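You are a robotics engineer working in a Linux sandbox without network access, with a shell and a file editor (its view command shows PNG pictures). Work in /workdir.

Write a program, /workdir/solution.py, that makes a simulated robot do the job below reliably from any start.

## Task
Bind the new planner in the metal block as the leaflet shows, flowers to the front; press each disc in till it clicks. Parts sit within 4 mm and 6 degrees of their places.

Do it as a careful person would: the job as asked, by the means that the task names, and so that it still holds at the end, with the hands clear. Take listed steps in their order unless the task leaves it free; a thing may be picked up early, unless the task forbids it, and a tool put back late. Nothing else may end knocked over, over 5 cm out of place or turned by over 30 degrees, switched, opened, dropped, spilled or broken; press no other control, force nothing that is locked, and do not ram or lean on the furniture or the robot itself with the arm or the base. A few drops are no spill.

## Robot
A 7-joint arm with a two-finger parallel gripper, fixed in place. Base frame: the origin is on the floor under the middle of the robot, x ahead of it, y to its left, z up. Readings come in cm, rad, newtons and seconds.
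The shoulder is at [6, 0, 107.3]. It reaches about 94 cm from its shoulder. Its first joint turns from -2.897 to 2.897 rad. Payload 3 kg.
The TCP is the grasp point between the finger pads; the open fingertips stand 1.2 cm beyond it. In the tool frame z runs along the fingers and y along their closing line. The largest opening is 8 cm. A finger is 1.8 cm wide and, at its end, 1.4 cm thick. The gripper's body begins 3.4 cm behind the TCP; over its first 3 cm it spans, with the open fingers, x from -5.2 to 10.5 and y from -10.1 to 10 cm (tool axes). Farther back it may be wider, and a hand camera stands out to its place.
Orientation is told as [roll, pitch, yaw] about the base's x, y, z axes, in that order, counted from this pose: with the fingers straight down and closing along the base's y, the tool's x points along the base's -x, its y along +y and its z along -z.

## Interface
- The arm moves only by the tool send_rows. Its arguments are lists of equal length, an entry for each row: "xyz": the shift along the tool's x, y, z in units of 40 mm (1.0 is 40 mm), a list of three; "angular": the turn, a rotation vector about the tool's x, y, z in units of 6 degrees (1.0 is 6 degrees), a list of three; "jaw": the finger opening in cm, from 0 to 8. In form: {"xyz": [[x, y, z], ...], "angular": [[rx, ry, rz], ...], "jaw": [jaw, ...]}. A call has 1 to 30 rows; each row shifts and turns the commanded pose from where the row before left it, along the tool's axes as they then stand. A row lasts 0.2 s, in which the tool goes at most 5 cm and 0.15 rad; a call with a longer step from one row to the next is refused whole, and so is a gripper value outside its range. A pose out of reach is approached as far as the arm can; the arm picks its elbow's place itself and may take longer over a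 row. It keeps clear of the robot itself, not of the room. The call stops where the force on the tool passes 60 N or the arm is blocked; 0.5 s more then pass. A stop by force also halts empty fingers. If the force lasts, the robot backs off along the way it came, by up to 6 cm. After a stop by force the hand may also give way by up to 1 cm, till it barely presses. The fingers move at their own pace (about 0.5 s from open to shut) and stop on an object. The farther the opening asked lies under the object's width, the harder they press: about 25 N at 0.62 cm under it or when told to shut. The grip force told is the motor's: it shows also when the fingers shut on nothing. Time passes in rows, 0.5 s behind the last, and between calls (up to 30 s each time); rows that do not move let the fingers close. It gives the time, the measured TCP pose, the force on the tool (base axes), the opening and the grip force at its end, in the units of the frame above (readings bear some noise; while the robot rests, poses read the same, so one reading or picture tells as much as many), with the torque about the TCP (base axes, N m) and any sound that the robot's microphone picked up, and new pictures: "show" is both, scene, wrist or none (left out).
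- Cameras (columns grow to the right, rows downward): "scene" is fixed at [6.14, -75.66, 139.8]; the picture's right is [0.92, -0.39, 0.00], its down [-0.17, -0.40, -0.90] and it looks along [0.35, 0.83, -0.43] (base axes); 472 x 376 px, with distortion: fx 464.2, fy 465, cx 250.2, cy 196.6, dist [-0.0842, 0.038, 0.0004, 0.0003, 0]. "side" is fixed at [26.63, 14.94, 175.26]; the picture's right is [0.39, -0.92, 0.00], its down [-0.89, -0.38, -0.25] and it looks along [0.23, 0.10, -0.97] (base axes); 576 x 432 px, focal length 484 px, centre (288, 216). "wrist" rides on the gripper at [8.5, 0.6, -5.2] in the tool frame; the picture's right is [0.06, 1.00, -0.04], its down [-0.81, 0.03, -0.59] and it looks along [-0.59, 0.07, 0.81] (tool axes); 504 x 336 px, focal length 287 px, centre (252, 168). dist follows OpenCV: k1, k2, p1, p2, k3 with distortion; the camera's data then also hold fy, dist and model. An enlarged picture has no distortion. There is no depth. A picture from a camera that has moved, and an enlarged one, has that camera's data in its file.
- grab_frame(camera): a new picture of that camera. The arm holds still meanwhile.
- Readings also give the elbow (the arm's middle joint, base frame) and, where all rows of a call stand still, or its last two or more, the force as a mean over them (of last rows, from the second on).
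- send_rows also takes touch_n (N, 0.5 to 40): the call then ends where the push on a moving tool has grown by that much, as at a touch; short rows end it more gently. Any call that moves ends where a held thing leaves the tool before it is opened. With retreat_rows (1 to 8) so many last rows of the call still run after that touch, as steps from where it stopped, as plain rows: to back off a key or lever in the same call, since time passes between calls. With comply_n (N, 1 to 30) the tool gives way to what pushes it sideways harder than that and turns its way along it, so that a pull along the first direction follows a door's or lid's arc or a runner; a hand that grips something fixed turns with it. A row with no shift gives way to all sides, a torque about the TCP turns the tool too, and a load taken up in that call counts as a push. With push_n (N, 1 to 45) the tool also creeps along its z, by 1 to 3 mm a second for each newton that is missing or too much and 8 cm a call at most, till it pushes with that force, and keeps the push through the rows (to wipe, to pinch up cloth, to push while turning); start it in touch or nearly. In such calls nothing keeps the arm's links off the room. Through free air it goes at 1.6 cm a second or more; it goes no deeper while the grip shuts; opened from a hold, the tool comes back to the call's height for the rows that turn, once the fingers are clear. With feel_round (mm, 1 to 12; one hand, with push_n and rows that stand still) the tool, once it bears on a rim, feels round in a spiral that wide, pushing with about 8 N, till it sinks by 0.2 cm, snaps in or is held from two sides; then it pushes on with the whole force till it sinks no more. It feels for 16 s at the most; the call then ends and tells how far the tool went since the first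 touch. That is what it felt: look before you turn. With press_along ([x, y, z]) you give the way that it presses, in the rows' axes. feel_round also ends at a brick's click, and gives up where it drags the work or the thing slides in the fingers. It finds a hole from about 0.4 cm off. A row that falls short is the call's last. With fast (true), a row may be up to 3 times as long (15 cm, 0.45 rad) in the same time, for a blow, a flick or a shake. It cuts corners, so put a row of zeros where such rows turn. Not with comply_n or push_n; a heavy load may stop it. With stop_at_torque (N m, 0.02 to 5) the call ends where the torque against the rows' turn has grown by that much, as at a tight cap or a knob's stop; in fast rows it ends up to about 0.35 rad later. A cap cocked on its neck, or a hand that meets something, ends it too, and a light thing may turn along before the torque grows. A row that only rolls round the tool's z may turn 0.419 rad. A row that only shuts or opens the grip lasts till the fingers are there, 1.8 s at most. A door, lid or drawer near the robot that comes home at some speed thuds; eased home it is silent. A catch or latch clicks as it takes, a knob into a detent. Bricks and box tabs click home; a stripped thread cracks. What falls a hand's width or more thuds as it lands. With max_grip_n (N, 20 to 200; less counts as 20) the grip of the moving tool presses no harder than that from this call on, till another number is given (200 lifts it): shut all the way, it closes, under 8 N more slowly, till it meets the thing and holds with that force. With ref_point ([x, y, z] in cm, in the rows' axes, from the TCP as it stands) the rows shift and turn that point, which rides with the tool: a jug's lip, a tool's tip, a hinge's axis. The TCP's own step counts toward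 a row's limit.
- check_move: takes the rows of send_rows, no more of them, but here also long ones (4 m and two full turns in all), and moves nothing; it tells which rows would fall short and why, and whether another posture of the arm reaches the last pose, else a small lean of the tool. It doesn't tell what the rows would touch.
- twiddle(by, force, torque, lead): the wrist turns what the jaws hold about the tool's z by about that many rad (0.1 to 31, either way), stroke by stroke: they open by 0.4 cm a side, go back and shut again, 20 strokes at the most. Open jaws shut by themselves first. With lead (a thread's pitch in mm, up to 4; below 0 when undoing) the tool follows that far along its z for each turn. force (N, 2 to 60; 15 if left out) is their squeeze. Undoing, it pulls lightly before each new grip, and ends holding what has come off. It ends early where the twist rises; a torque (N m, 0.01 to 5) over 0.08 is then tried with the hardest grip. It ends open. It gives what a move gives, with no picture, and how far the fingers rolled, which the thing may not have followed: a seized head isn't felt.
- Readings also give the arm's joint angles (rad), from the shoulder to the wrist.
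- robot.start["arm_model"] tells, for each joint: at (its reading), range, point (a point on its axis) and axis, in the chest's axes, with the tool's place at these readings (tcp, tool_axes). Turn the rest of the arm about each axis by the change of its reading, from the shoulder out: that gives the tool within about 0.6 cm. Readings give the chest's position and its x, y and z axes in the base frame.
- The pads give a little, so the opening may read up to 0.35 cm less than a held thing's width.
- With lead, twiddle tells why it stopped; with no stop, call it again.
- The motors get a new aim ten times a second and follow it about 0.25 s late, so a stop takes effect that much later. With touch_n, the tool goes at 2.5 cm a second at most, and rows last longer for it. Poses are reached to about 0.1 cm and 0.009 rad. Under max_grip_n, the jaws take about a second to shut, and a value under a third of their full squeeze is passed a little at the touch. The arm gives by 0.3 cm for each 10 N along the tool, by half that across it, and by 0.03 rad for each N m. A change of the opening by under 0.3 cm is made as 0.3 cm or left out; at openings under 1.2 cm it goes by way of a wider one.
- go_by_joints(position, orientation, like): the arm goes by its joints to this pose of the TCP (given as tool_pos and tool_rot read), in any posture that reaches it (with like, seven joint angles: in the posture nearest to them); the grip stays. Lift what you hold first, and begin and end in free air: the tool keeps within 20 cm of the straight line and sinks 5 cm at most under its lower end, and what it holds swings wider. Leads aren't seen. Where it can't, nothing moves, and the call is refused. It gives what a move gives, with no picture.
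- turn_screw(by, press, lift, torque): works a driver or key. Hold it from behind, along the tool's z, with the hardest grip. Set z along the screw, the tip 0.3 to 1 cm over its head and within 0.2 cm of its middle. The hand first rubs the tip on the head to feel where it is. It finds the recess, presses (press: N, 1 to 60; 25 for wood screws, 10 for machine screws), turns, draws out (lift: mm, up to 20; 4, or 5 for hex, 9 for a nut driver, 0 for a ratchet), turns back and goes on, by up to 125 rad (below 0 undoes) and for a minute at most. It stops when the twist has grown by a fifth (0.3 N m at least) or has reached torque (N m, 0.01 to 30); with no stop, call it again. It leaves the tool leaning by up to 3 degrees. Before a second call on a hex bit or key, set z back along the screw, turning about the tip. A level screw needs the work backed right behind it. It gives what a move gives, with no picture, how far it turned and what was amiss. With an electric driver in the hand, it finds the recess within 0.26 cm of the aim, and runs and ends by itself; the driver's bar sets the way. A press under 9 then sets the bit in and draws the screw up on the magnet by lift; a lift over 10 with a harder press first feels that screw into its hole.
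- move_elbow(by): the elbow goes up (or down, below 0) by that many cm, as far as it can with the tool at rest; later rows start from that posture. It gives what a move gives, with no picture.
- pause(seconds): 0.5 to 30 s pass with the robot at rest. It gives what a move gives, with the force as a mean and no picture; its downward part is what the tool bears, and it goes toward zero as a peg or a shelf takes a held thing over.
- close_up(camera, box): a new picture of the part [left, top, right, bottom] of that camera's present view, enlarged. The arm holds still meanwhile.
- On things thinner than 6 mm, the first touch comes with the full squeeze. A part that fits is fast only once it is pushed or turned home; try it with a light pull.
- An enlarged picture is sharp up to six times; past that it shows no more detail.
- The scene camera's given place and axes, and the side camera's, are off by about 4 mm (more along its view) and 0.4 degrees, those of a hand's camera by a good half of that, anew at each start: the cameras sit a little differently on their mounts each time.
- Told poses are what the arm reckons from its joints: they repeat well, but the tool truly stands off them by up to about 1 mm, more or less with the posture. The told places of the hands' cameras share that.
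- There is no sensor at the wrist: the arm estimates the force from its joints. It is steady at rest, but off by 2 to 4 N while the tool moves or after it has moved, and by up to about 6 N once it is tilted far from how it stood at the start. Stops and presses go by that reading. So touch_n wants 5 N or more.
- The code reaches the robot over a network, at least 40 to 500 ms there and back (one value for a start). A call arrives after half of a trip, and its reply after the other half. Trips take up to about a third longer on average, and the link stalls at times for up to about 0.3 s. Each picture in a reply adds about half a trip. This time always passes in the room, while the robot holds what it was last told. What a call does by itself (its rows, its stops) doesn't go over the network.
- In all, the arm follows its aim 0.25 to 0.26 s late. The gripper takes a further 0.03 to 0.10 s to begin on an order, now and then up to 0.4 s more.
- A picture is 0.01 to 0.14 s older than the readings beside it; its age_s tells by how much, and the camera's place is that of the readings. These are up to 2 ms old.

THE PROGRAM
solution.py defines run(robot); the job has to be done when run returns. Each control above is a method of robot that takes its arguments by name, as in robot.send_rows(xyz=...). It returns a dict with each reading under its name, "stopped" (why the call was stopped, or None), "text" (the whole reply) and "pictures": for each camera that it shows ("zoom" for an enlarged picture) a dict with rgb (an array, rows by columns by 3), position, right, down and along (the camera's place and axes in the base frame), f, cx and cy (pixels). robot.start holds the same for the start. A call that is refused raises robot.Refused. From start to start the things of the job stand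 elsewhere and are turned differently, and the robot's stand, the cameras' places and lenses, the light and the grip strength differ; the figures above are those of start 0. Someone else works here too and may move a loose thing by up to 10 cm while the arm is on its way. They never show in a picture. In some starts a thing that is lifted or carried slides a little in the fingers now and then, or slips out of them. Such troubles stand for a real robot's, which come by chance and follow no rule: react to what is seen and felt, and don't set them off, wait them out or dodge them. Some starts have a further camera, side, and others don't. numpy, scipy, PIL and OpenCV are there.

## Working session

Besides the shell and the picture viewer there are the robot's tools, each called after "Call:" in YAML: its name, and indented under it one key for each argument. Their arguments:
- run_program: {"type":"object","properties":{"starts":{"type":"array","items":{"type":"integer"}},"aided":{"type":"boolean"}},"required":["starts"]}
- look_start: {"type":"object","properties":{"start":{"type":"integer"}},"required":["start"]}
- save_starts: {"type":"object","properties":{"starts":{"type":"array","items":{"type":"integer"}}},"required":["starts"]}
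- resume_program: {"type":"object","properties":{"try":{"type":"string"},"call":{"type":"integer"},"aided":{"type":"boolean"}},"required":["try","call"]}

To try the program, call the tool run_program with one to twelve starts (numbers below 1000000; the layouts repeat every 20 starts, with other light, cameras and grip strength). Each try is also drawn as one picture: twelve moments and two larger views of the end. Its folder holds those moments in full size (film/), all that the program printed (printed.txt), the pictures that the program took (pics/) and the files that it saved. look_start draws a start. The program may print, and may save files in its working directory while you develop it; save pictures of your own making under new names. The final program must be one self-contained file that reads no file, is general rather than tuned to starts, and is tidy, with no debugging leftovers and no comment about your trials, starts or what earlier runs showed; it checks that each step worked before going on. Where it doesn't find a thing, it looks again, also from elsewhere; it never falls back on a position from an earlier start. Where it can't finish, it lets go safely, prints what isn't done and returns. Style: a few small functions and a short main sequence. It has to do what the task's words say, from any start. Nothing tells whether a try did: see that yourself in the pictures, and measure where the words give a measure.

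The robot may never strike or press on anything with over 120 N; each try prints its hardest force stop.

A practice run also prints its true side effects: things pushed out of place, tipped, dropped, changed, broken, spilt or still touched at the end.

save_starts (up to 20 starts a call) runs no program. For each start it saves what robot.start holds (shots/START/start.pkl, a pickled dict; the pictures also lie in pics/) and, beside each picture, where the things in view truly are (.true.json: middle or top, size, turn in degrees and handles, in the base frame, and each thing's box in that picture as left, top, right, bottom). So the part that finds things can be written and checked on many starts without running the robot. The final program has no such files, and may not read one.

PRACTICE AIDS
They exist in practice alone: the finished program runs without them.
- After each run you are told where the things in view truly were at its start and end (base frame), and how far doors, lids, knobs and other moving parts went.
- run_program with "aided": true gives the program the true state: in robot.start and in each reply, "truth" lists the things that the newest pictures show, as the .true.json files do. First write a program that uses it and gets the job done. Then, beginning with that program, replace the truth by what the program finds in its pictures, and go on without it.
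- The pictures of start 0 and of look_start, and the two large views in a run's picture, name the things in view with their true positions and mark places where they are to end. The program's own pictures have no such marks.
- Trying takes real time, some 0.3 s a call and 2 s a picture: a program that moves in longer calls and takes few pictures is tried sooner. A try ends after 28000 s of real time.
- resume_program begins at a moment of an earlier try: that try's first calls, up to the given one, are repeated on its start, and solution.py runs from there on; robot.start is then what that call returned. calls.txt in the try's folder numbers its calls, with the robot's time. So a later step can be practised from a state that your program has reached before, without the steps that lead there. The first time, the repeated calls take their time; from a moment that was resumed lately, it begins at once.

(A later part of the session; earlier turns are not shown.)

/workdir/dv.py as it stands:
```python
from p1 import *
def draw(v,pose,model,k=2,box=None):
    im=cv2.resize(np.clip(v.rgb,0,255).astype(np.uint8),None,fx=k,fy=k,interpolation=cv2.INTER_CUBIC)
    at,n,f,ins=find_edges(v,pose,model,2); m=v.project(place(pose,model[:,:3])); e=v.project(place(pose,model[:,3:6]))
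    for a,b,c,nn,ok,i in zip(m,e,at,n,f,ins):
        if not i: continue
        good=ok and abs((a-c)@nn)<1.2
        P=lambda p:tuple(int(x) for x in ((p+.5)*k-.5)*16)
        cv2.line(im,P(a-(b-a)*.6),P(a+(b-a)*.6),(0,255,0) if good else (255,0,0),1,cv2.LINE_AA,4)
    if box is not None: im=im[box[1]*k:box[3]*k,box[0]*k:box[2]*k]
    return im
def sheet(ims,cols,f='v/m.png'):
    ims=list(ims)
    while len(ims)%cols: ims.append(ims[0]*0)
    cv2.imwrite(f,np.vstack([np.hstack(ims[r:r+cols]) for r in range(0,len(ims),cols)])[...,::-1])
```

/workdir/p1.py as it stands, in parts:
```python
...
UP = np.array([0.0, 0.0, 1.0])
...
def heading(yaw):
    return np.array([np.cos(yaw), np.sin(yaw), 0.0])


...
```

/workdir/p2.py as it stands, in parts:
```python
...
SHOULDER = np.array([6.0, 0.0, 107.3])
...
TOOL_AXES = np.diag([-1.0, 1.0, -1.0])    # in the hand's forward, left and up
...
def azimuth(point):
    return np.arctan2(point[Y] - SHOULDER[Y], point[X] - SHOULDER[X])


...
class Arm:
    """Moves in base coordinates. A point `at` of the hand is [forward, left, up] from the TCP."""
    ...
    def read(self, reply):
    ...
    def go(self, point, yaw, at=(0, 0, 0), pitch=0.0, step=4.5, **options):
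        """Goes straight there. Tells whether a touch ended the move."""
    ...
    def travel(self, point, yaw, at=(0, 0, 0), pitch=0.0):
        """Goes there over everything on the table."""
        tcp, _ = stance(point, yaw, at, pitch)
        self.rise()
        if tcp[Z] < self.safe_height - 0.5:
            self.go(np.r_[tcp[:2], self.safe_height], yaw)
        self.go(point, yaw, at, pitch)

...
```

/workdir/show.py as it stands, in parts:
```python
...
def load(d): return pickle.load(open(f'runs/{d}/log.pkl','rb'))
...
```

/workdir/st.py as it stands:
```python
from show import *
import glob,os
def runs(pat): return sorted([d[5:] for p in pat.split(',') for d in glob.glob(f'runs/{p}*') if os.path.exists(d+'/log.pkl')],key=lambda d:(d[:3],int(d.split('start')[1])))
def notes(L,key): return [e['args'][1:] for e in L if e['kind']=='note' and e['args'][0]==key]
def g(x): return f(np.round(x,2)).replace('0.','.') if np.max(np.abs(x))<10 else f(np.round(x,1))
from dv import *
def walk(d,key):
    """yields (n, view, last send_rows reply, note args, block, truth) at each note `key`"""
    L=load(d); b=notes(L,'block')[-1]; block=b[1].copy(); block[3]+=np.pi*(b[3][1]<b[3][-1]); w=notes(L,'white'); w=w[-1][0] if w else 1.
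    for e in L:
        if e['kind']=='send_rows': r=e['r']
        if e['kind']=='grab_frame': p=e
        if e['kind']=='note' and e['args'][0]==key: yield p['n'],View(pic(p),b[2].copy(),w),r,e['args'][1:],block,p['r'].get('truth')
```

Call:
run_program:
  starts: [357,1063,1044,1077,203]
  aided: true

```text
start 357: the program ran to its end; ended at 49 s after 63 calls; force stops 0; side effects: none; picture: runs/065_start357/film.png
truly, at the start (base frame, cm): binding block middle [17.8, 56.1, 77.3], turned 38.0 degrees; front cover middle [2.2, 69.1, 81.7], turned -18.0 degrees; pink section middle [1.0, 65.3, 81.3], turned 162.0 degrees; yellow section middle [4.6, 76.9, 81.3], turned -18.0 degrees; blue section middle [5.8, 80.8, 81.3], turned -18.0 degrees; back cover middle [3.4, 72.9, 81.7], turned -18.0 degrees; binding disc middle [31.3, 47.1, 77.5], turned -34.0 degrees; binding disc middle [39.1, 41.8, 77.5], turned -34.0 degrees; binding disc middle [33.9, 45.4, 77.5], turned -34.0 degrees; binding disc middle [44.3, 38.3, 77.5], turned -34.0 degrees; binding disc middle [36.5, 43.6, 77.5], turned -35.0 degrees; binding disc middle [47.0, 36.6, 77.5], turned -34.0 degrees; binding disc middle [41.7, 40.1, 77.5], turned -34.0 degrees
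truly, at the end (base frame, cm): binding block middle [17.8, 56.1, 77.3], turned 38.0 degrees; front cover middle [2.2, 69.1, 81.7], turned -18.0 degrees; pink section middle [1.0, 65.3, 81.3], turned 162.0 degrees; yellow section middle [4.6, 76.9, 81.3], turned -18.0 degrees; blue section middle [5.8, 80.8, 81.3], turned -18.0 degrees; back cover middle [3.4, 72.9, 81.7], turned -18.0 degrees; binding disc middle [31.3, 47.1, 77.5], turned -34.0 degrees; binding disc middle [39.1, 41.8, 77.5], turned -34.0 degrees; binding disc middle [33.9, 45.4, 77.5], turned -34.0 degrees; binding disc middle [44.3, 38.3, 77.5], turned -34.0 degrees; binding disc middle [36.5, 43.6, 77.5], turned -35.0 degrees; binding disc middle [47.0, 36.6, 77.5], turned -34.0 degrees; binding disc middle [41.7, 40.1, 77.5], turned -34.0 degrees
[-12.28, 35.99, 111.29] [0.956, -0.806, 0.88, 2.4, 0.604, 1.37, 1.515]
Traceback (most recent call last):
  File "solution.py", line 1121, in run
    _run(Spy(robot))
    ~~~~^^^^^^^^^^^^
  File "solution.py", line 1128, in _run
    bench.measure_block(); print(bench.block.round(2), list(bench.find_pages("back cover")))
    ~~~~~~~~~~~~~~~~~~~^^
  File "solution.py", line 649, in measure_block
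    for pose in self.guesses("block", None, lambda view: spot_block(view, self.table), 0.5):
                ~~~~~~~~~~~~^^^^^^^^^^^^^^^^^^^^^^^^^^^^^^^^^^^^^^^^^^^^^^^^^^^^^^^^^^^^^^^
  File "solution.py", line 634, in guesses
    raise Trouble(f"the {what} was not found")
<run_path>.Trouble: the block was not found
lution.py", line 1121, in run
    _run(Spy(robot))
    ~~~~^^^^^^^^^^^^
  File "solution.py", line 1128, in _run
    bench.measure_block(); print(bench.block.round(2), list(bench.find_pages("back cover")))
    ~~~~~~~~~~~~~~~~~~~^^
  File "solution.py", line 649, in measure_block
    for pose in self.guesses("block", None, lambda view: spot_block(view, self.table), 0.5):
                ~~~~~~~~~~~~^^^^^^^^^^^^^^^^^^^^^^^^^^^^^^^^^^^^^^^^^^^^^^^^^^^^^^^^^^^^^^^
  File "solution.py", line 634, in guesses
    raise Trouble(f"the {what} was not found")
<run_path>.Trouble: the block was not found

start 1063: the program ran to its end; ended at 66 s after 38 calls; force stops 0; side effects: none; picture: runs/065_start1063/film.png
truly, at the start (base frame, cm): binding block middle [30.1, 75.0, 76.0], turned 173.0 degrees; front cover middle [-0.9, 67.6, 80.2], turned 0.0 degrees; pink section middle [-0.9, 71.6, 79.9], turned 0.0 degrees; yellow section middle [-0.8, 75.5, 79.9], turned 0.0 degrees; blue section middle [-1.0, 59.9, 79.9], turned 180.0 degrees; back cover middle [-0.9, 63.7, 80.2], turned 0.0 degrees; binding disc middle [35.4, 52.8, 76.2], turned 176.0 degrees; binding disc middle [41.4, 52.4, 76.2], turned 176.0 degrees; binding disc middle [38.4, 52.6, 76.2], turned 176.0 degrees; binding disc middle [50.4, 51.8, 76.2], turned 176.0 degrees; binding disc middle [47.4, 52.0, 76.2], turned -2.0 degrees; binding disc middle [44.4, 52.2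, 76.2], turned -4.0 degrees; binding disc middle [53.4, 51.6, 76.2], turned -4.0 degrees; page rack middle [-0.9, 67.7, 75.3], turned 0.0 degrees
truly, at the end (base frame, cm): binding block middle [30.1, 75.0, 76.0], turned 173.0 degrees; front cover middle [-0.9, 67.6, 80.2], turned 0.0 degrees; pink section middle [-0.9, 71.6, 79.9], turned 0.0 degrees; yellow section middle [-0.8, 75.5, 79.9], turned 0.0 degrees; blue section middle [-1.0, 59.9, 79.9], turned 180.0 degrees; back cover middle [-0.9, 63.7, 80.2], turned 0.0 degrees; binding disc middle [35.4, 52.8, 76.2], turned 176.0 degrees; binding disc middle [41.4, 52.4, 76.2], turned 176.0 degrees; binding disc middle [38.4, 52.6, 76.2], turned 176.0 degrees; binding disc middle [50.4, 51.8, 76.2], turned 176.0 degrees; binding disc middle [47.4, 52.0, 76.2], turned -2.0 degrees; binding disc middle [44.4, 52.2, 76.2], turned -4.0 degrees; binding disc middle [53.4, 51.6, 76.2], turned -4.0 degrees; page rack middle [-0.9, 67.7, 75.3], turned 0.0 degrees
[-7.35, 45.92, 101.09] [0.824, -0.246, 1.011, 2.379, 0.264, 0.911, 1.658]
[30.14 74.94 78.3   3.01  0.    0.97] ['yellow section', 'back cover', 'front cover', 'pink section', 'blue section']

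start 1044: the program ran to its end; ended at 71 s after 37 calls; force stops 0; side effects: none; picture: runs/065_start1044/film.png
truly, at the start (base frame, cm): binding block middle [26.6, 49.0, 75.7], turned -153.0 degrees; front cover middle [16.2, 66.5, 79.9], turned -98.0 degrees; pink section middle [20.2, 66.0, 79.6], turned 82.0 degrees; yellow section middle [8.5, 67.6, 79.6], turned 82.0 degrees; blue section middle [24.1, 65.5, 79.6], turned 82.0 degrees; back cover middle [12.3, 67.0, 79.9], turned -98.0 degrees; binding disc middle [53.1, 25.9, 75.9], turned 160.0 degrees; binding disc middle [44.7, 29.3, 75.9], turned -22.0 degrees; binding disc middle [41.8, 30.5, 75.9], turned 155.0 degrees; binding disc middle [39.0, 31.7, 75.9], turned 158.0 degrees; binding disc middle [50.3, 27.0, 75.9], turned -22.0 degrees; binding disc middle [56.0, 24.7, 75.9], turned 158.0 degrees; binding disc middle [47.5, 28.2, 75.9], turned 158.0 degrees
truly, at the end (base frame, cm): binding block middle [26.6, 49.0, 75.7], turned -153.0 degrees; front cover middle [16.2, 66.5, 79.9], turned -98.0 degrees; pink section middle [20.2, 66.0, 79.6], turned 82.0 degrees; yellow section middle [8.5, 67.6, 79.6], turned 82.0 degrees; blue section middle [24.1, 65.5, 79.6], turned 82.0 degrees; back cover middle [12.3, 67.0, 79.9], turned -98.0 degrees; binding disc middle [53.1, 25.9, 75.9], turned 160.0 degrees; binding disc middle [44.7, 29.3, 75.9], turned -22.0 degrees; binding disc middle [41.8, 30.5, 75.9], turned 155.0 degrees; binding disc middle [39.0, 31.7, 75.9], turned 158.0 degrees; binding disc middle [50.3, 27.0, 75.9], turned -22.0 degrees; binding disc middle [56.0, 24.7, 75.9], turned 158.0 degrees; binding disc middle [47.5, 28.2, 75.9], turned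 158.0 degrees; page rack middle [16.3, 66.5, 74.9], turned -98.0 degrees
[-0.74, 38.27, 105.89] [1.196, -0.546, 0.515, 2.574, 0.295, 1.073, 1.501]
[26.58 49.08 78.17  3.6   0.    0.98] ['back cover', 'blue section', 'yellow section', 'front cover', 'pink section']

start 1077: the program ran to its end; ended at 58 s after 35 calls; force stops 0; side effects: none; picture: runs/065_start1077/film.png
truly, at the start (base frame, cm): binding block middle [17.8, 56.1, 77.3], turned 38.0 degrees; front cover middle [2.2, 69.1, 81.7], turned -18.0 degrees; pink section middle [1.0, 65.3, 81.3], turned 162.0 degrees; yellow section middle [4.7, 76.9, 81.3], turned -18.0 degrees; blue section middle [5.9, 80.8, 81.3], turned -18.0 degrees; back cover middle [3.4, 72.9, 81.7], turned -18.0 degrees; binding disc middle [31.3, 47.1, 77.5], turned -34.0 degrees; binding disc middle [39.2, 41.8, 77.5], turned -34.0 degrees; binding disc middle [33.9, 45.3, 77.5], turned -34.0 degrees; binding disc middle [44.4, 38.3, 77.5], turned -34.0 degrees; binding disc middle [36.5, 43.6, 77.5], turned -35.0 degrees; binding disc middle [47.0, 36.6, 77.5], turned -34.0 degrees; binding disc middle [41.8, 40.1, 77.5], turned -34.0 degrees; disc rack middle [39.2, 42.0, 75.7], turned -34.0 degrees; page rack middle [3.4, 73.0, 76.5], turned -18.0 degrees
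truly, at the end (base frame, cm): binding block middle [17.8, 56.1, 77.3], turned 38.0 degrees; front cover middle [2.2, 69.1, 81.7], turned -18.0 degrees; pink section middle [1.0, 65.3, 81.3], turned 162.0 degrees; yellow section middle [4.7, 76.9, 81.3], turned -18.0 degrees; blue section middle [5.9, 80.8, 81.3], turned -18.0 degrees; back cover middle [3.4, 72.9, 81.7], turned -18.0 degrees; binding disc middle [31.3, 47.1, 77.5], turned -34.0 degrees; binding disc middle [39.2, 41.8, 77.5], turned -34.0 degrees; binding disc middle [33.9, 45.3, 77.5], turned -34.0 degrees; binding disc middle [44.4, 38.3, 77.5], turned -34.0 degrees; binding disc middle [36.5, 43.6, 77.5], turned -35.0 degrees; binding disc middle [47.0, 36.6, 77.5], turned -34.0 degrees; binding disc middle [41.8, 40.1, 77.5], turned -34.0 degrees; page rack middle [3.4, 73.0, 76.5], turned -18.0 degrees
[6.3, 38.07, 101.42] [1.285, -0.457, 0.281, 2.676, 0.155, 0.913, 1.443]
[17.88 56.11 79.89  0.67  0.    1.01] ['blue section', 'back cover', 'front cover', 'yellow section', 'pink section']

start 203: the program ran to its end; ended at 80 s after 38 calls; force stops 0; side effects: none; picture: runs/065_start203/film.png
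truly, at the start (base frame, cm): binding block middle [30.0, 75.0, 76.0], turned 173.0 degrees; front cover middle [-0.9, 67.6, 80.2], turned 0.0 degrees; pink section middle [-0.9, 71.6, 79.9], turned 0.0 degrees; yellow section middle [-0.9, 75.5, 79.9], turned 0.0 degrees; blue section middle [-1.0, 59.9, 79.9], turned 180.0 degrees; back cover middle [-1.0, 63.7, 80.2], turned 0.0 degrees; binding disc middle [35.4, 52.8, 76.2], turned 176.0 degrees; binding disc middle [41.4, 52.4, 76.2], turned 176.0 degrees; binding disc middle [38.4, 52.6, 76.2], turned 176.0 degrees; binding disc middle [50.4, 51.8, 76.2], turned 176.0 degrees; binding disc middle [47.4, 52.0, 76.2], turned -2.0 degrees; binding disc middle [44.4, 52.2, 76.2], turned -4.0 degrees; binding disc middle [53.4, 51.6, 76.2], turned -4.0 degrees; page rack middle [-0.9, 67.7, 75.3], turned 0.0 degrees
truly, at the end (base frame, cm): binding block middle [30.0, 75.0, 76.0], turned 173.0 degrees; front cover middle [-0.9, 67.6, 80.2], turned 0.0 degrees; pink section middle [-0.9, 71.6, 79.9], turned 0.0 degrees; yellow section middle [-0.9, 75.5, 79.9], turned 0.0 degrees; blue section middle [-1.0, 59.9, 79.9], turned 180.0 degrees; back cover middle [-1.0, 63.7, 80.2], turned 0.0 degrees; binding disc middle [35.4, 52.8, 76.2], turned 176.0 degrees; binding disc middle [41.4, 52.4, 76.2], turned 176.0 degrees; binding disc middle [38.4, 52.6, 76.2], turned 176.0 degrees; binding disc middle [50.4, 51.8, 76.2], turned 176.0 degrees; binding disc middle [47.4, 52.0, 76.2], turned -2.0 degrees; binding disc middle [44.4, 52.2, 76.2], turned -4.0 degrees; binding disc middle [53.4, 51.6, 76.2], turned -4.0 degrees; page rack middle [-0.9, 67.7, 75.3], turned 0.0 degrees
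[-11.76, 45.66, 101.97] [1.168, -0.152, 0.763, 2.337, 0.133, 0.92, 1.845]
[30.17 75.01 78.34  3.01  0.    0.97] ['back cover', 'yellow section', 'front cover', 'pink section', 'blue section']
```

```bash
cd /workdir && python3 - <<'EOF'
import sys; sys.argv=['x']
from st import *
for d in runs('064'):
    L=load(d); print(d,'short:',sum('out of reach' in e.get('r',{}).get('text','') for e in L))
    for e in L[:5]:
        r=e.get('r',{})
        if 'tool_pos' in r and e['kind']!='grab_frame': print('  ',e.get('n'),e['kind'],r['tool_pos'],r['joint angles'],r.get('stopped'))
EOF
```

```text
(no output)
```

```bash
cd /workdir; cat spy.py; python3 - <<'EOF'
import sys; sys.argv=['x']
from st import *
for d in runs('065'):
    L=load(d); print(d,'short:',sum('out of reach' in e.get('r',{}).get('text','') for e in L))
    for e in L[:8 if '357' in d else 4]:
        r=e.get('r',{})
        if 'tool_pos' in r and e['kind']!='grab_frame': print('  ',e.get('n'),e['kind'],r['tool_pos'],r['joint angles'],r.get('stopped'))
EOF
head -12 runs/065_start357/calls.txt
```

```text
# ---- development logging
import pickle, traceback, time
LOG = []
def note(*a):
    LOG.append(dict(kind='note', args=copy.deepcopy(a)))
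class Spy:
    def __init__(s, robot):
        s._r = robot; s.start = robot.start; s.Refused = robot.Refused; s.n = 0
        LOG.append(dict(kind='start', truth=robot.start.get('truth')))
    def __getattr__(s, name):
        def call(**kw):
            r = getattr(s._r, name)(**kw); s.n += 1
            e = {k: v for k, v in r.items() if k != 'pictures'}
            for cam, pic in (r.get('pictures') or {}).items():
                e['pic'] = dict(pic, rgb=cv2.imencode('.png', pic['rgb'])[1])
            LOG.append(dict(kind=name, n=s.n, kw=kw, r=e))
            return r
        return call
_run = run
def run(robot):
    try:
        _run(Spy(robot))
    except Exception:
        traceback.print_exc(); print(traceback.format_exc()[-600:])
    pickle.dump(LOG, open('log.pkl', 'wb'))
065_start203 short: 0
   1 send_rows [-11.79, 45.67, 107.29] [1.258, -0.218, 0.653, 2.258, 0.152, 1.061, 1.827] None
   2 go_by_joints [-11.78, 45.71, 107.25] [1.963, -0.171, -0.021, 2.26, -0.005, 1.051, 1.948] None
065_start357 short: 33
   1 send_rows [-6.94, 44.63, 118.76] [-0.101, -1.326, 0.981, 1.819, 0.984, 2.201, -0.042] None
   3 send_rows [-6.95, 44.62, 118.76] [-0.101, -1.326, 0.981, 1.819, 0.984, 2.199, -0.04] None
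   5 send_rows [-6.95, 44.62, 118.76] [-0.101, -1.326, 0.981, 1.819, 0.984, 2.199, -0.04] None
065_start1044 short: 0
   1 send_rows [-0.74, 38.25, 107.3] [1.194, -0.562, 0.506, 2.55, 0.293, 1.114, 1.499] None
   2 go_by_joints [-0.77, 38.23, 107.3] [1.681, -0.492, 0.063, 2.56, 0.031, 1.073, 1.721] None
065_start1063 short: 0
   1 send_rows [-7.36, 45.92, 107.28] [0.983, -0.309, 0.82, 2.292, 0.253, 1.079, 1.656] None
   2 go_by_joints [-7.37, 45.94, 107.3] [1.778, -0.209, 0.072, 2.3, 0.019, 1.045, 1.84] None
065_start1077 short: 0
   1 send_rows [6.31, 38.03, 107.33] [1.274, -0.539, 0.267, 2.58, 0.155, 1.091, 1.435] None
   2 send_rows [-3.09, 51.28, 124.18] [1.449, 0.157, 0.335, 1.393, -0.038, 1.957, 0.03] None
1 4.0 s send_rows
2 4.3 s grab_frame
3 5.7 s send_rows
4 5.9 s grab_frame
5 7.3 s send_rows
6 7.6 s grab_frame
7 9.0 s send_rows
8 9.3 s grab_frame
9 11.4 s send_rows
10 12.4 s send_rows
11 12.7 s grab_frame
12 13.8 s send_rows
```

View /workdir/runs/065_start357/film.png

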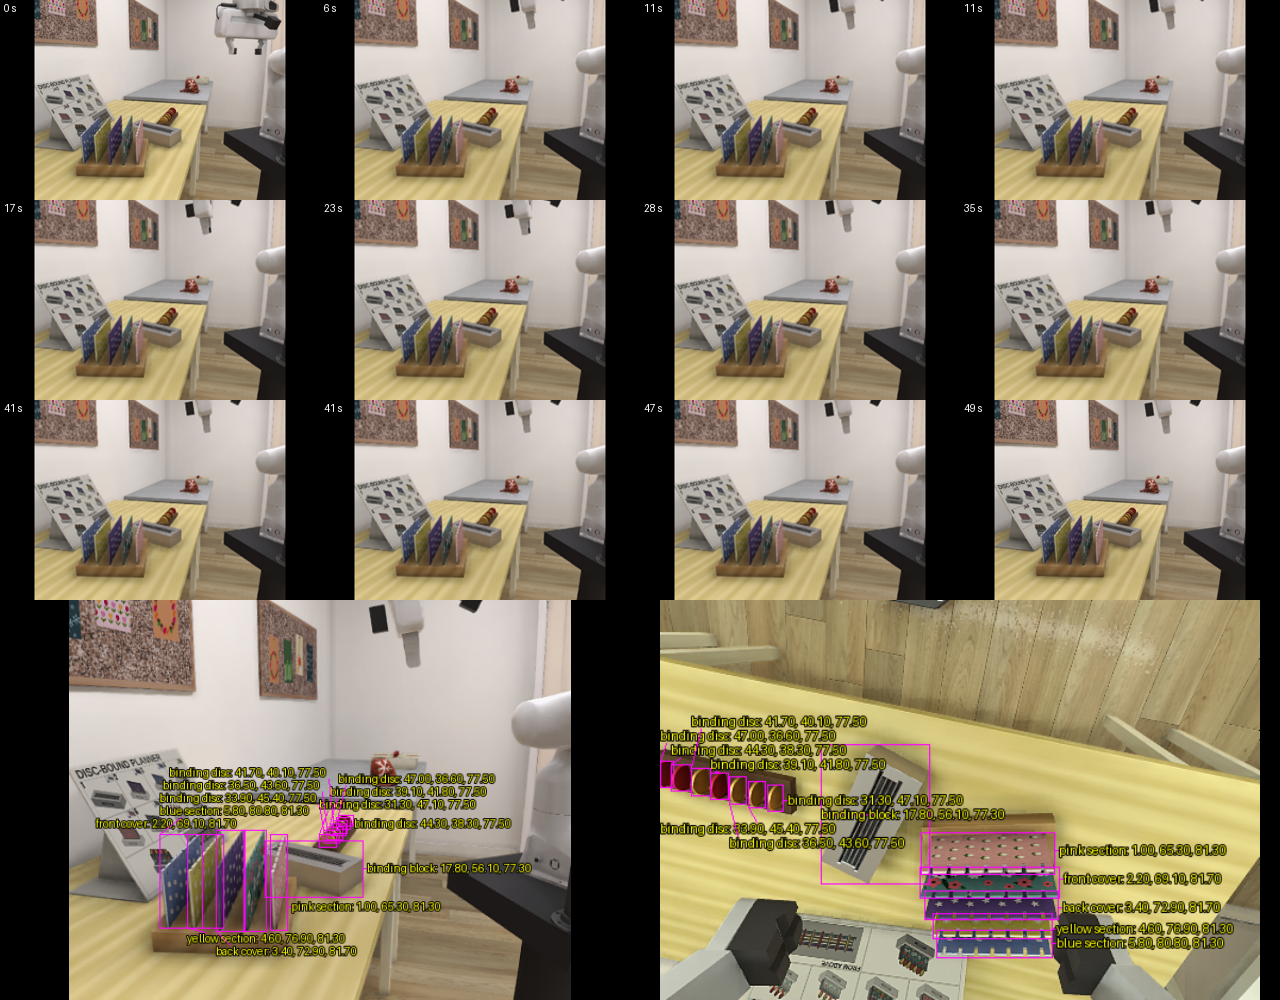

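```bash
cd /workdir && cat > e22.py <<'EOF'

def _run(robot):
    arm=Arm(robot)
    def show(k): print(k,arm.reply['tool_pos'],arm.reply['joint angles'],arm.reply['elbow'],arm.reply.get('stopped'),'out of reach' in arm.reply['text'])
    def attempt(k,f,**kw):
        try: arm.read(f(**kw)); show(k)
        except robot.Refused as e: print(k,'REFUSED',str(e)[:200])
    def same():
        j=np.array(arm.reply['joint angles']); j[[0,2,4,6]]=azimuth(arm.tcp),0,0,azimuth(arm.tcp)-arm.attitude[Z]
        attempt('same',robot.go_by_joints,position=arm.reply['tool_pos'],orientation=arm.reply['tool_rot'],like=j.tolist())
    def lookout(yaw):
        attempt('lookout',robot.go_by_joints,position=(SHOULDER+52*heading(yaw)+17*UP).tolist(),orientation=[0,.35,yaw],like=[yaw,0,0,1.5,0,1.9,0])
    s=robot.start; same()
    arm.travel(SHOULDER+52*heading(1.745)+17*UP,1.745,pitch=.35); show('wedge'); same()
    lookout(1.745)
    attempt('elbow',robot.move_elbow,by=20)
    same(); lookout(1.745)
    attempt('back',robot.go_by_joints,position=s['tool_pos'],orientation=s['tool_rot'],like=s['joint angles'])
    lookout(1.745)
    attempt('back',robot.go_by_joints,position=s['tool_pos'],orientation=s['tool_rot'],like=s['joint angles'])
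    attempt('elbow',robot.move_elbow,by=20)
EOF
cat p1.py p2.py spy.py e22.py > solution.py
```

```text
(no output)
```

Call:
run_program:
  starts: [357]
  aided: true

```text
start 357: the program ran to its end; ended at 12 s after 11 calls; force stops 0; side effects: none; picture: runs/066_start357/film.png
truly, at the start (base frame, cm): binding block middle [17.8, 56.1, 77.3], turned 38.0 degrees; front cover middle [2.2, 69.1, 81.7], turned -18.0 degrees; pink section middle [1.0, 65.3, 81.3], turned 162.0 degrees; yellow section middle [4.6, 76.9, 81.3], turned -18.0 degrees; blue section middle [5.8, 80.8, 81.3], turned -18.0 degrees; back cover middle [3.4, 72.9, 81.7], turned -18.0 degrees; binding disc middle [31.3, 47.1, 77.5], turned -34.0 degrees; binding disc middle [39.1, 41.8, 77.5], turned -34.0 degrees; binding disc middle [33.9, 45.4, 77.5], turned -34.0 degrees; binding disc middle [44.3, 38.3, 77.5], turned -34.0 degrees; binding disc middle [36.5, 43.6, 77.5], turned -35.0 degrees; binding disc middle [47.0, 36.6, 77.5], turned -34.0 degrees; binding disc middle [41.7, 40.1, 77.5], turned -34.0 degrees
truly, at the end (base frame, cm): binding block middle [17.8, 56.1, 77.3], turned 38.0 degrees; front cover middle [2.2, 69.1, 81.7], turned -18.0 degrees; pink section middle [1.0, 65.3, 81.3], turned 162.0 degrees; yellow section middle [4.6, 76.9, 81.3], turned -18.0 degrees; blue section middle [5.8, 80.8, 81.3], turned -18.0 degrees; back cover middle [3.4, 72.9, 81.7], turned -18.0 degrees; binding disc middle [31.3, 47.1, 77.5], turned -34.0 degrees; binding disc middle [39.1, 41.8, 77.5], turned -34.0 degrees; binding disc middle [33.9, 45.4, 77.5], turned -34.0 degrees; binding disc middle [44.3, 38.3, 77.5], turned -34.0 degrees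; binding disc middle [36.5, 43.6, 77.5], turned -35.0 degrees; binding disc middle [47.0, 36.6, 77.5], turned -34.0 degrees; binding disc middle [41.7, 40.1, 77.5], turned -34.0 degrees
same REFUSED it found no way there; nothing moved
wedge [-6.94, 44.63, 118.77] [-0.099, -1.321, 0.983, 1.819, 0.983, 2.197, -0.04] [-22.7, 9.71, 119.5] None True
same REFUSED it found no way there; nothing moved
lookout REFUSED it found no way there; nothing moved
elbow [-6.95, 44.72, 118.78] [-0.101, -1.321, 0.984, 1.817, 0.983, 2.196, -0.038] [-22.6, 9.79, 119.51] None True
same REFUSED it found no way there; nothing moved
lookout REFUSED it found no way there; nothing moved
back [-12.32, 35.97, 111.24] [0.956, -0.808, 0.881, 2.4, 0.602, 1.368, 1.52] [-10.3, -12.01, 132.91] None False
lookout REFUSED it found no way there; nothing moved
back [-12.33, 35.98, 111.27] [0.955, -0.808, 0.881, 2.4, 0.602, 1.37, 1.518] [-10.3, -12.01, 132.91] None False
elbow [-12.33, 35.98, 111.27] [0.955, -0.808, 0.881, 2.4, 0.602, 1.37, 1.518] [-10.3, -12.01, 132.91] None True
```

```bash
cd /workdir; python3 - <<'EOF'
s=open('e22.py').read()
s=s[:s.index("    s=robot.start; same()")]+'''    s=robot.start
    def back(): attempt('back',robot.go_by_joints,position=s['tool_pos'],orientation=s['tool_rot'],like=s['joint angles'])
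    az=azimuth(arm.tcp); out=SHOULDER+58*heading(az)
    attempt('joints out',robot.go_by_joints,position=out.tolist(),orientation=s['tool_rot'],like=[az,0,0,2,0,1.1,az]); back()
    attempt('joints out free',robot.go_by_joints,position=out.tolist(),orientation=s['tool_rot']); back()
    arm.go(out,arm.attitude[Z]); show('rows out'); same(); lookout(1.745)
'''
open('e22.py','w').write(s)
EOF
cat p1.py p2.py spy.py e22.py > solution.py
```

```text
(no output)
```

Call:
run_program:
  starts: [357]
  aided: true

```text
start 357: the program ran to its end; ended at 9 s after 7 calls; force stops 0; side effects: none; picture: runs/067_start357/film.png
truly, at the start (base frame, cm): binding block middle [17.8, 56.1, 77.3], turned 38.0 degrees; front cover middle [2.2, 69.1, 81.7], turned -18.0 degrees; pink section middle [1.0, 65.3, 81.3], turned 162.0 degrees; yellow section middle [4.6, 76.9, 81.3], turned -18.0 degrees; blue section middle [5.8, 80.8, 81.3], turned -18.0 degrees; back cover middle [3.4, 72.9, 81.7], turned -18.0 degrees; binding disc middle [31.3, 47.1, 77.5], turned -34.0 degrees; binding disc middle [39.1, 41.8, 77.5], turned -34.0 degrees; binding disc middle [33.9, 45.4, 77.5], turned -34.0 degrees; binding disc middle [44.3, 38.3, 77.5], turned -34.0 degrees; binding disc middle [36.5, 43.6, 77.5], turned -35.0 degrees; binding disc middle [47.0, 36.6, 77.5], turned -34.0 degrees; binding disc middle [41.7, 40.1, 77.5], turned -34.0 degrees
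truly, at the end (base frame, cm): binding block middle [17.8, 56.1, 77.3], turned 38.0 degrees; front cover middle [2.2, 69.1, 81.7], turned -18.0 degrees; pink section middle [1.0, 65.3, 81.3], turned 162.0 degrees; yellow section middle [4.6, 76.9, 81.3], turned -18.0 degrees; blue section middle [5.8, 80.8, 81.3], turned -18.0 degrees; back cover middle [3.4, 72.9, 81.7], turned -18.0 degrees; binding disc middle [31.3, 47.1, 77.5], turned -34.0 degrees; binding disc middle [39.1, 41.8, 77.5], turned -34.0 degrees; binding disc middle [33.9, 45.4, 77.5], turned -34.0 degrees; binding disc middle [44.3, 38.3, 77.5], turned -34.0 degrees; binding disc middle [36.5, 43.6, 77.5], turned -35.0 degrees; binding disc middle [47.0, 36.6, 77.5], turned -34.0 degrees; binding disc middle [41.7, 40.1, 77.5], turned -34.0 degrees; page rack middle [3.4, 73.0, 76.5], turned -18.0 degrees
joints out REFUSED it found no way there; nothing moved
back [-12.27, 35.99, 111.29] [0.956, -0.806, 0.88, 2.4, 0.604, 1.37, 1.515] [-10.2, -12.01, 133.0] None False
joints out free [-20.24, 51.68, 107.31] [0.073, -1.344, 1.26, 1.841, 1.264, 1.801, 1.302] [-24.69, 5.63, 116.81] None False
back [-12.23, 36.0, 111.28] [0.958, -0.805, 0.876, 2.402, 0.604, 1.368, 1.511] [-10.2, -12.0, 133.0] None False
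rows out [-20.22, 51.72, 107.19] [0.154, -1.047, 1.415, 1.862, 1.023, 1.555, 1.391] [-21.7, 4.02, 124.2] None False
same REFUSED it found no way there; nothing moved
lookout REFUSED it found no way there; nothing moved
```

```bash
cd /workdir && python3 - <<'EOF'
import json,glob,numpy as np,cv2
from dv import sheet
for c in ('scene','side'):
    j=json.load(open(f'runs/062_start357/pics/000_{c}.json')); print(c,j['position'],j['along'])
rows={}
for f in glob.glob('runs/*/pics/000_s*.json')+glob.glob('shots/*/pics/000_s*e.json'):
    if 'true' in f: continue
    j=json.load(open(f)); p=np.array(j['position']); n=int(f.split('/')[1].split('start')[-1])
    rows[n,f[-10:-5]]=(round(float(np.linalg.norm(p-[6,0,107.3]))),p.round().tolist())
for k,v in sorted(rows.items(),key=lambda kv:kv[1][0])[:12]: print(k,v)
print([(k,v) for k,v in rows.items() if k[0]%20==17])
sheet([cv2.resize(cv2.imread(f'runs/062_start357/pics/000_{c}.png')[:,:,::-1],(576,432)) for c in ('scene','side')],2)
EOF
```

```text
scene [-62.37, 78.02, 110.24] [0.9399, -0.2767, -0.1999]
side [-7.11, 37.53, 174.86] [0.3385, 0.1606, -0.9272]
(359, 'scene') (40, [19.0, -32.0, 126.0])
(314, 'scene') (41, [32.0, -32.0, 111.0])
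(355, 'scene') (41, [24.0, -35.0, 118.0])
(354, 'scene') (43, [35.0, -31.0, 115.0])
(234, 'scene') (43, [35.0, -29.0, 120.0])
(19, 'scene') (43, [27.0, -34.0, 122.0])
(254, 'scene') (45, [37.0, -32.0, 107.0])
(315, 'scene') (47, [34.0, -37.0, 117.0])
(236, 'scene') (50, [38.0, -38.0, 112.0])
(220, 'scene') (50, [15.0, -49.0, 112.0])
(136, 'scene') (51, [34.0, -43.0, 108.0])
(14, 'scene') (51, [46.0, -25.0, 127.0])
[((157, 'scene'), (91, [-61.0, 61.0, 116.0])), ((157, '_side'), (94, [15.0, 57.0, 182.0])), ((317, 'scene'), (131, [-95.0, 79.0, 132.0])), ((317, '_side'), (89, [-14.0, 53.0, 176.0])), ((357, 'scene'), (104, [-62.0, 78.0, 110.0])), ((357, '_side'), (78, [-7.0, 38.0, 175.0])), ((257, 'scene'), (101, [-64.0, 73.0, 113.0])), ((257, '_side'), (79, [34.0, 27.0, 176.0])), ((117, 'scene'), (99, [-59.0, 74.0, 122.0])), ((117, '_side'), (80, [-1.0, 37.0, 178.0])), ((217, 'scene'), (99, [-62.0, 70.0, 123.0])), ((217, '_side'), (85, [-3.0, 45.0, 178.0])), ((1077, 'scene'), (71, [74.0, -5.0, 127.0])), ((1077, '_side'), (72, [7.0, 23.0, 175.0])), ((277, 'scene'), (104, [-64.0, 77.0, 107.0])), ((277, '_side'), (106, [34.0, 72.0, 180.0])), ((17, 'scene'), (92, [-67.0, 55.0, 118.0])), ((17, '_side'), (81, [12.0, 31.0, 182.0])), ((1057, 'scene'), (127, [-94.0, 73.0, 137.0])), ((1057, '_side'), (87, [-7.0, 50.0, 178.0])), ((1117, 'scene'), (109, [-95.0, 34.0, 131.0])), ((1117, '_side'), (85, [-13.0, 48.0, 176.0])), ((1037, 'scene'), (107, [109.0, -21.0, 129.0])), ((1037, '_side'), (81, [36.0, 29.0, 177.0])), ((1097, 'scene'), (103, [-60.0, 76.0, 123.0])), ((1097, '_side'), (108, [40.0, 74.0, 178.0])), ((1017, 'scene'), (75, [80.0, -2.0, 122.0])), ((1017, '_side'), (106, [13.0, 20.0, 212.0]))]
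```

View /workdir/v/m.png

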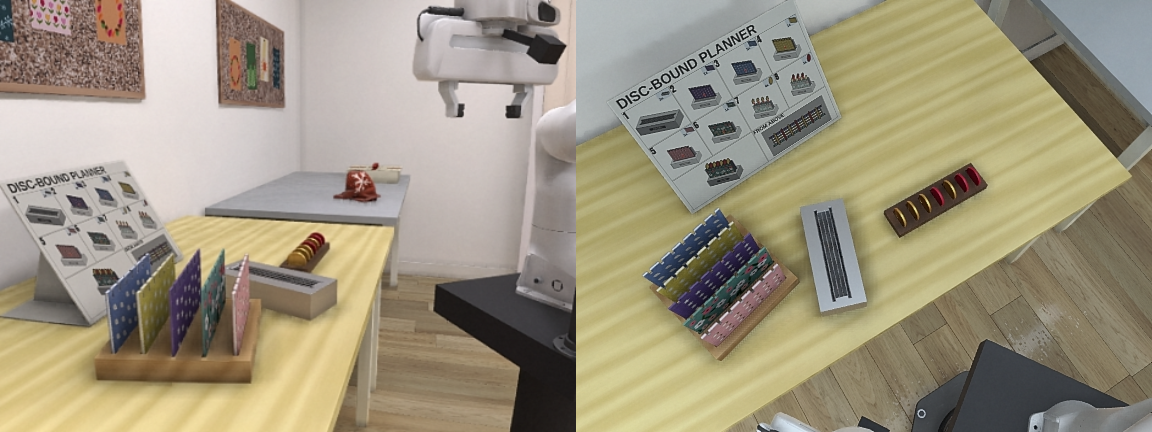

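```bash
cd /workdir && ls runs/065_start203/film | tr '\n' ' '; python3 - <<'EOF'
import json,glob,numpy as np,cv2
from dv import sheet
c=[]
for f in glob.glob('runs/*/pics/000_s*e.json')+glob.glob('shots/*/pics/000_s*e.json'):
    if 'true' in f: continue
    j=json.load(open(f)); p=np.array(j['position']); A=np.array([j['right'],j['down'],j['along']])
    q=(np.array([[-8,10,76],[-8,10,120]])-p)@A.T; uv=q[:,:2]/q[:,2:]
    if (q[:,2]>0).all(): c.append((np.abs(uv*[1,1.25]).max(),f))
seen=set(); ims=[]
for s,f in sorted(c):
    n=f.split('/')[1].split('start')[-1]
    if n in seen: continue
    seen.add(n); j=json.load(open(f)); print(round(s,2),f,j['position'])
    ims.append(cv2.putText(cv2.resize(cv2.imread(f[:-4]+'png')[:,:,::-1],(472,376)),n,(3,14),0,.6,(255,0,0),2))
    if len(ims)==6: break
sheet(ims,3)
EOF
```

```text
00_0s.png 01_7s.png 02_14s.png 03_20s.png 04_27s.png 05_36s.png 06_48s.png 07_56s.png 08_62s.png 09_70s.png 10_75s.png 11_80s.png 0.37 runs/007_start23/pics/000_scene.json [143.88, 49.21, 125.42]
0.37 runs/036_start258/pics/000_side.json [27.07, 6.0, 217.37]
0.39 runs/048_start325/pics/000_side.json [31.71, -2.84, 207.78]
0.39 runs/045_start302/pics/000_scene.json [-118.43, 58.88, 138.91]
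0.41 runs/047_start322/pics/000_scene.json [-119.11, 67.68, 136.68]
0.41 runs/007_start25/pics/000_side.json [-18.37, 29.2, 206.84]
```

View /workdir/v/m.png

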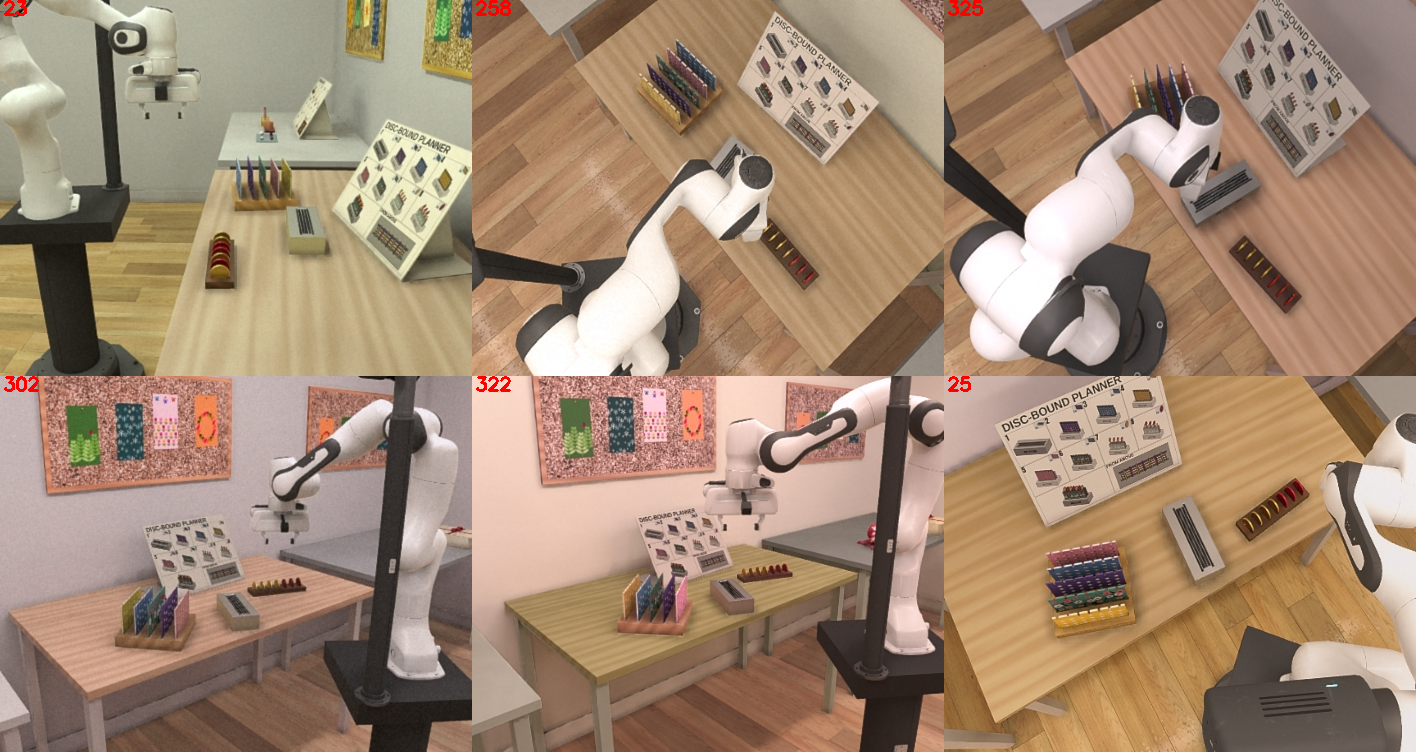

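```bash
cd /workdir && python3 - <<'EOF'
import json,numpy as np
def hit(f,px,z=74):
    j=json.load(open(f)); import cv2; h,w=cv2.imread(f[:-4]+'png').shape[:2]
    u,v=px[0]*w/472,px[1]*h/376
    d=np.array(j['along'])+(u-j['cx'])/j['f']*np.array(j['right'])+(v-j['cy'])/j['f']*np.array(j['down']); p=np.array(j['position'])
    return (p+d*(z-p[2])/d[2]).round()
for f,m,b in (('runs/007_start23/pics/000_scene.json',(113,187),(47,207)),('runs/045_start302/pics/000_scene.json',(373,321),(414,288)),('runs/047_start322/pics/000_scene.json',(410,301),(440,268)),('runs/036_start258/pics/000_side.json',(102,277),(170,340)),('runs/062_start357/pics/000_scene.json',(475,303),(455,255))):
    print(f,hit(f,m),hit(f,b))
for z in (145,155,165): print(z,[hit('runs/007_start25/pics/000_side.json',p,z) for p in ((262,310),(415,300),(262,375),(415,375))])
EOF
cat runs/062_start357/pics/000_scene.json | tr -d ' \n'
```

```text
runs/007_start23/pics/000_scene.json [-18.  16.  74.] [ 1. -0. 74.]
runs/045_start302/pics/000_scene.json [-15.  17.  74.] [ 2. -1. 74.]
runs/047_start322/pics/000_scene.json [-19.  15.  74.] [-1. -2. 74.]
runs/036_start258/pics/000_side.json [-16.  17.  74.] [ 5. -3. 74.]
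runs/062_start357/pics/000_scene.json [-12.  16.  74.] [ 8. -0. 74.]
145 [array([-11.,  28., 145.]), array([ -3.,  11., 145.]), array([-18.,  26., 145.]), array([-12.,   9., 145.])]
155 [array([-12.,  29., 155.]), array([ -6.,  14., 155.]), array([-18.,  27., 155.]), array([-13.,  12., 155.])]
165 [array([-13.,  29., 165.]), array([ -8.,  17., 165.]), array([-18.,  27., 165.]), array([-14.,  15., 165.])]
{"position":[-62.37,78.02,110.24],"right":[-0.2824,-0.9593,0.0],"down":[-0.1917,0.0564,-0.9798],"along":[0.9399,-0.2767,-0.1999],"f":387.4,"cx":230.2,"cy":183.1,"fy":387.1,"dist":[-0.1039,0.0183,0.0,-0.002,0],"model":"radial","age_s":0.109}
```

```bash
cd /workdir; python3 - <<'EOF'
s=open('e22.py').read()
s=s[:s.index("    az=azimuth")]+'''    for d in ((30,0,0),(20,-10,0),(10,-10,10),(15,0,-10),(15,0,20),(-20,0,0)):
        r=robot.check_move(xyz=[(TOOL_AXES@np.array(d)/40).tolist()]*10,angular=[[0,0,0]]*10,jaw=[8]*10); print(d,r['text'][:330].replace('\\n',' | '))
    for az in (1.4,.8,0):
        out=SHOULDER+50*heading(az)+5*UP
        attempt(f'joints {az}',robot.go_by_joints,position=out.tolist(),orientation=[0,0,az],like=[az,0,0,2,0,1.1,0]); back()
    arm.go(arm.tcp+[30,0,0],0); show('rows +x'); same(); lookout(1.745)
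'''
open('e22.py','w').write(s)
EOF
cat p1.py p2.py spy.py e22.py > solution.py
```

```text
(no output)
```

Call:
run_program:
  starts: [357]
  aided: true

```text
start 357: the program ran to its end; ended at 8 s after 15 calls; force stops 0; side effects: none; picture: runs/068_start357/film.png
truly, at the start (base frame, cm): binding block middle [17.8, 56.1, 77.3], turned 38.0 degrees; front cover middle [2.2, 69.1, 81.7], turned -18.0 degrees; pink section middle [1.0, 65.3, 81.3], turned 162.0 degrees; yellow section middle [4.6, 76.9, 81.3], turned -18.0 degrees; blue section middle [5.8, 80.8, 81.3], turned -18.0 degrees; back cover middle [3.4, 72.9, 81.7], turned -18.0 degrees; binding disc middle [31.3, 47.1, 77.5], turned -34.0 degrees; binding disc middle [39.1, 41.8, 77.5], turned -34.0 degrees; binding disc middle [33.9, 45.4, 77.5], turned -34.0 degrees; binding disc middle [44.3, 38.3, 77.5], turned -34.0 degrees; binding disc middle [36.5, 43.6, 77.5], turned -35.0 degrees; binding disc middle [47.0, 36.6, 77.5], turned -34.0 degrees; binding disc middle [41.7, 40.1, 77.5], turned -34.0 degrees
truly, at the end (base frame, cm): binding block middle [17.8, 56.1, 77.3], turned 38.0 degrees; front cover middle [2.2, 69.1, 81.7], turned -18.0 degrees; pink section middle [1.0, 65.3, 81.3], turned 162.0 degrees; yellow section middle [4.6, 76.9, 81.3], turned -18.0 degrees; blue section middle [5.8, 80.8, 81.3], turned -18.0 degrees; back cover middle [3.4, 72.9, 81.7], turned -18.0 degrees; binding disc middle [31.3, 47.1, 77.5], turned -34.0 degrees; binding disc middle [39.1, 41.8, 77.5], turned -34.0 degrees; binding disc middle [33.9, 45.4, 77.5], turned -34.0 degrees; binding disc middle [44.3, 38.3, 77.5], turned -34.0 degrees; binding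 disc middle [36.5, 43.6, 77.5], turned -35.0 degrees; binding disc middle [47.0, 36.6, 77.5], turned -34.0 degrees; binding disc middle [41.7, 40.1, 77.5], turned -34.0 degrees
(30, 0, 0) would fall short: row 3, 4, 5, 6, 7, 8, 9, 10 (row 3: the arm would meet the robot's body; short by 2.0 cm and 0.0 rad; another posture of the arm reaches the last pose)
(20, -10, 0) would fall short: row 6, 7, 8, 9, 10 (row 6: the arm would meet the robot's body; short by 2.1 cm and 0.0 rad; another posture of the arm reaches the last pose)
(10, -10, 10) would fall short: row 6, 7, 8, 9, 10 (row 6: the arm would meet the robot's body; short by 0.9 cm and 0.0 rad; another posture of the arm reaches the last pose)
(15, 0, -10) would fall short: row 6, 7, 8, 9, 10 (row 6: the arm would meet the robot's body; short by 1.8 cm and 0.0 rad; another posture of the arm reaches the last pose)
(15, 0, 20) would fall short: row 4, 5, 6, 7, 8, 9, 10 (row 4: the arm would meet the robot's body; short by 0.6 cm and 0.0 rad; no clear posture reaches the last pose from here; it does with the tool turned by [0.0, 0.262, 0.0] rad about the base axes)
(-20, 0, 0) every row is in reach
joints 1.4 REFUSED it found no way there; nothing moved
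back [-12.27, 35.99, 111.29] [0.956, -0.806, 0.88, 2.4, 0.604, 1.37, 1.515] [-10.2, -12.01, 133.0] None False
joints 0.8 REFUSED it found no way there; nothing moved
back [-12.27, 35.99, 111.29] [0.956, -0.806, 0.88, 2.4, 0.604, 1.37, 1.515] [-10.2, -12.01, 133.0] None False
joints 0 REFUSED it found no way there; nothing moved
back [-12.27, 35.99, 111.29] [0.956, -0.806, 0.88, 2.4, 0.604, 1.37, 1.515] [-10.2, -12.01, 133.0] None False
rows +x [-5.56, 36.02, 111.25] [0.487, -1.253, 0.949, 2.417, 0.897, 1.707, 1.061] [-22.3, -7.4, 121.71] None True
same REFUSED it found no way there; nothing moved
lookout REFUSED it found no way there; nothing moved
```

```bash
cd /workdir; python3 - <<'EOF'
s=open('e22.py').read()
s=s[:s.index("    for d in ((30")]+'''    print([j['range'] for j in s['arm_model']['joints']] if 'joints' in s['arm_model'] else list(s['arm_model']))
    for reach,yaw,height,pitch in ((58,2.2,5,0),(58,3.3,5,0),(50,3.3,50,-1.),(25,3.3,74,-1.5),(25,2.,74,-1.5),(25,.7,74,-1.5),(50,.7,50,-1.),(52,.7,17,0)):
        attempt(f'{reach,yaw,height}',robot.go_by_joints,position=(SHOULDER+reach*heading(yaw)+height*UP).tolist(),orientation=[0,pitch,yaw],like=[min(yaw,2.5),0,max(yaw-2.5,0),1.2,0,1.4,0])
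        robot.grab_frame(camera='wrist')
    lookout(1.745)
'''
open('e22.py','w').write(s)
EOF
cat p1.py p2.py spy.py e22.py > solution.py
```

```text
(no output)
```

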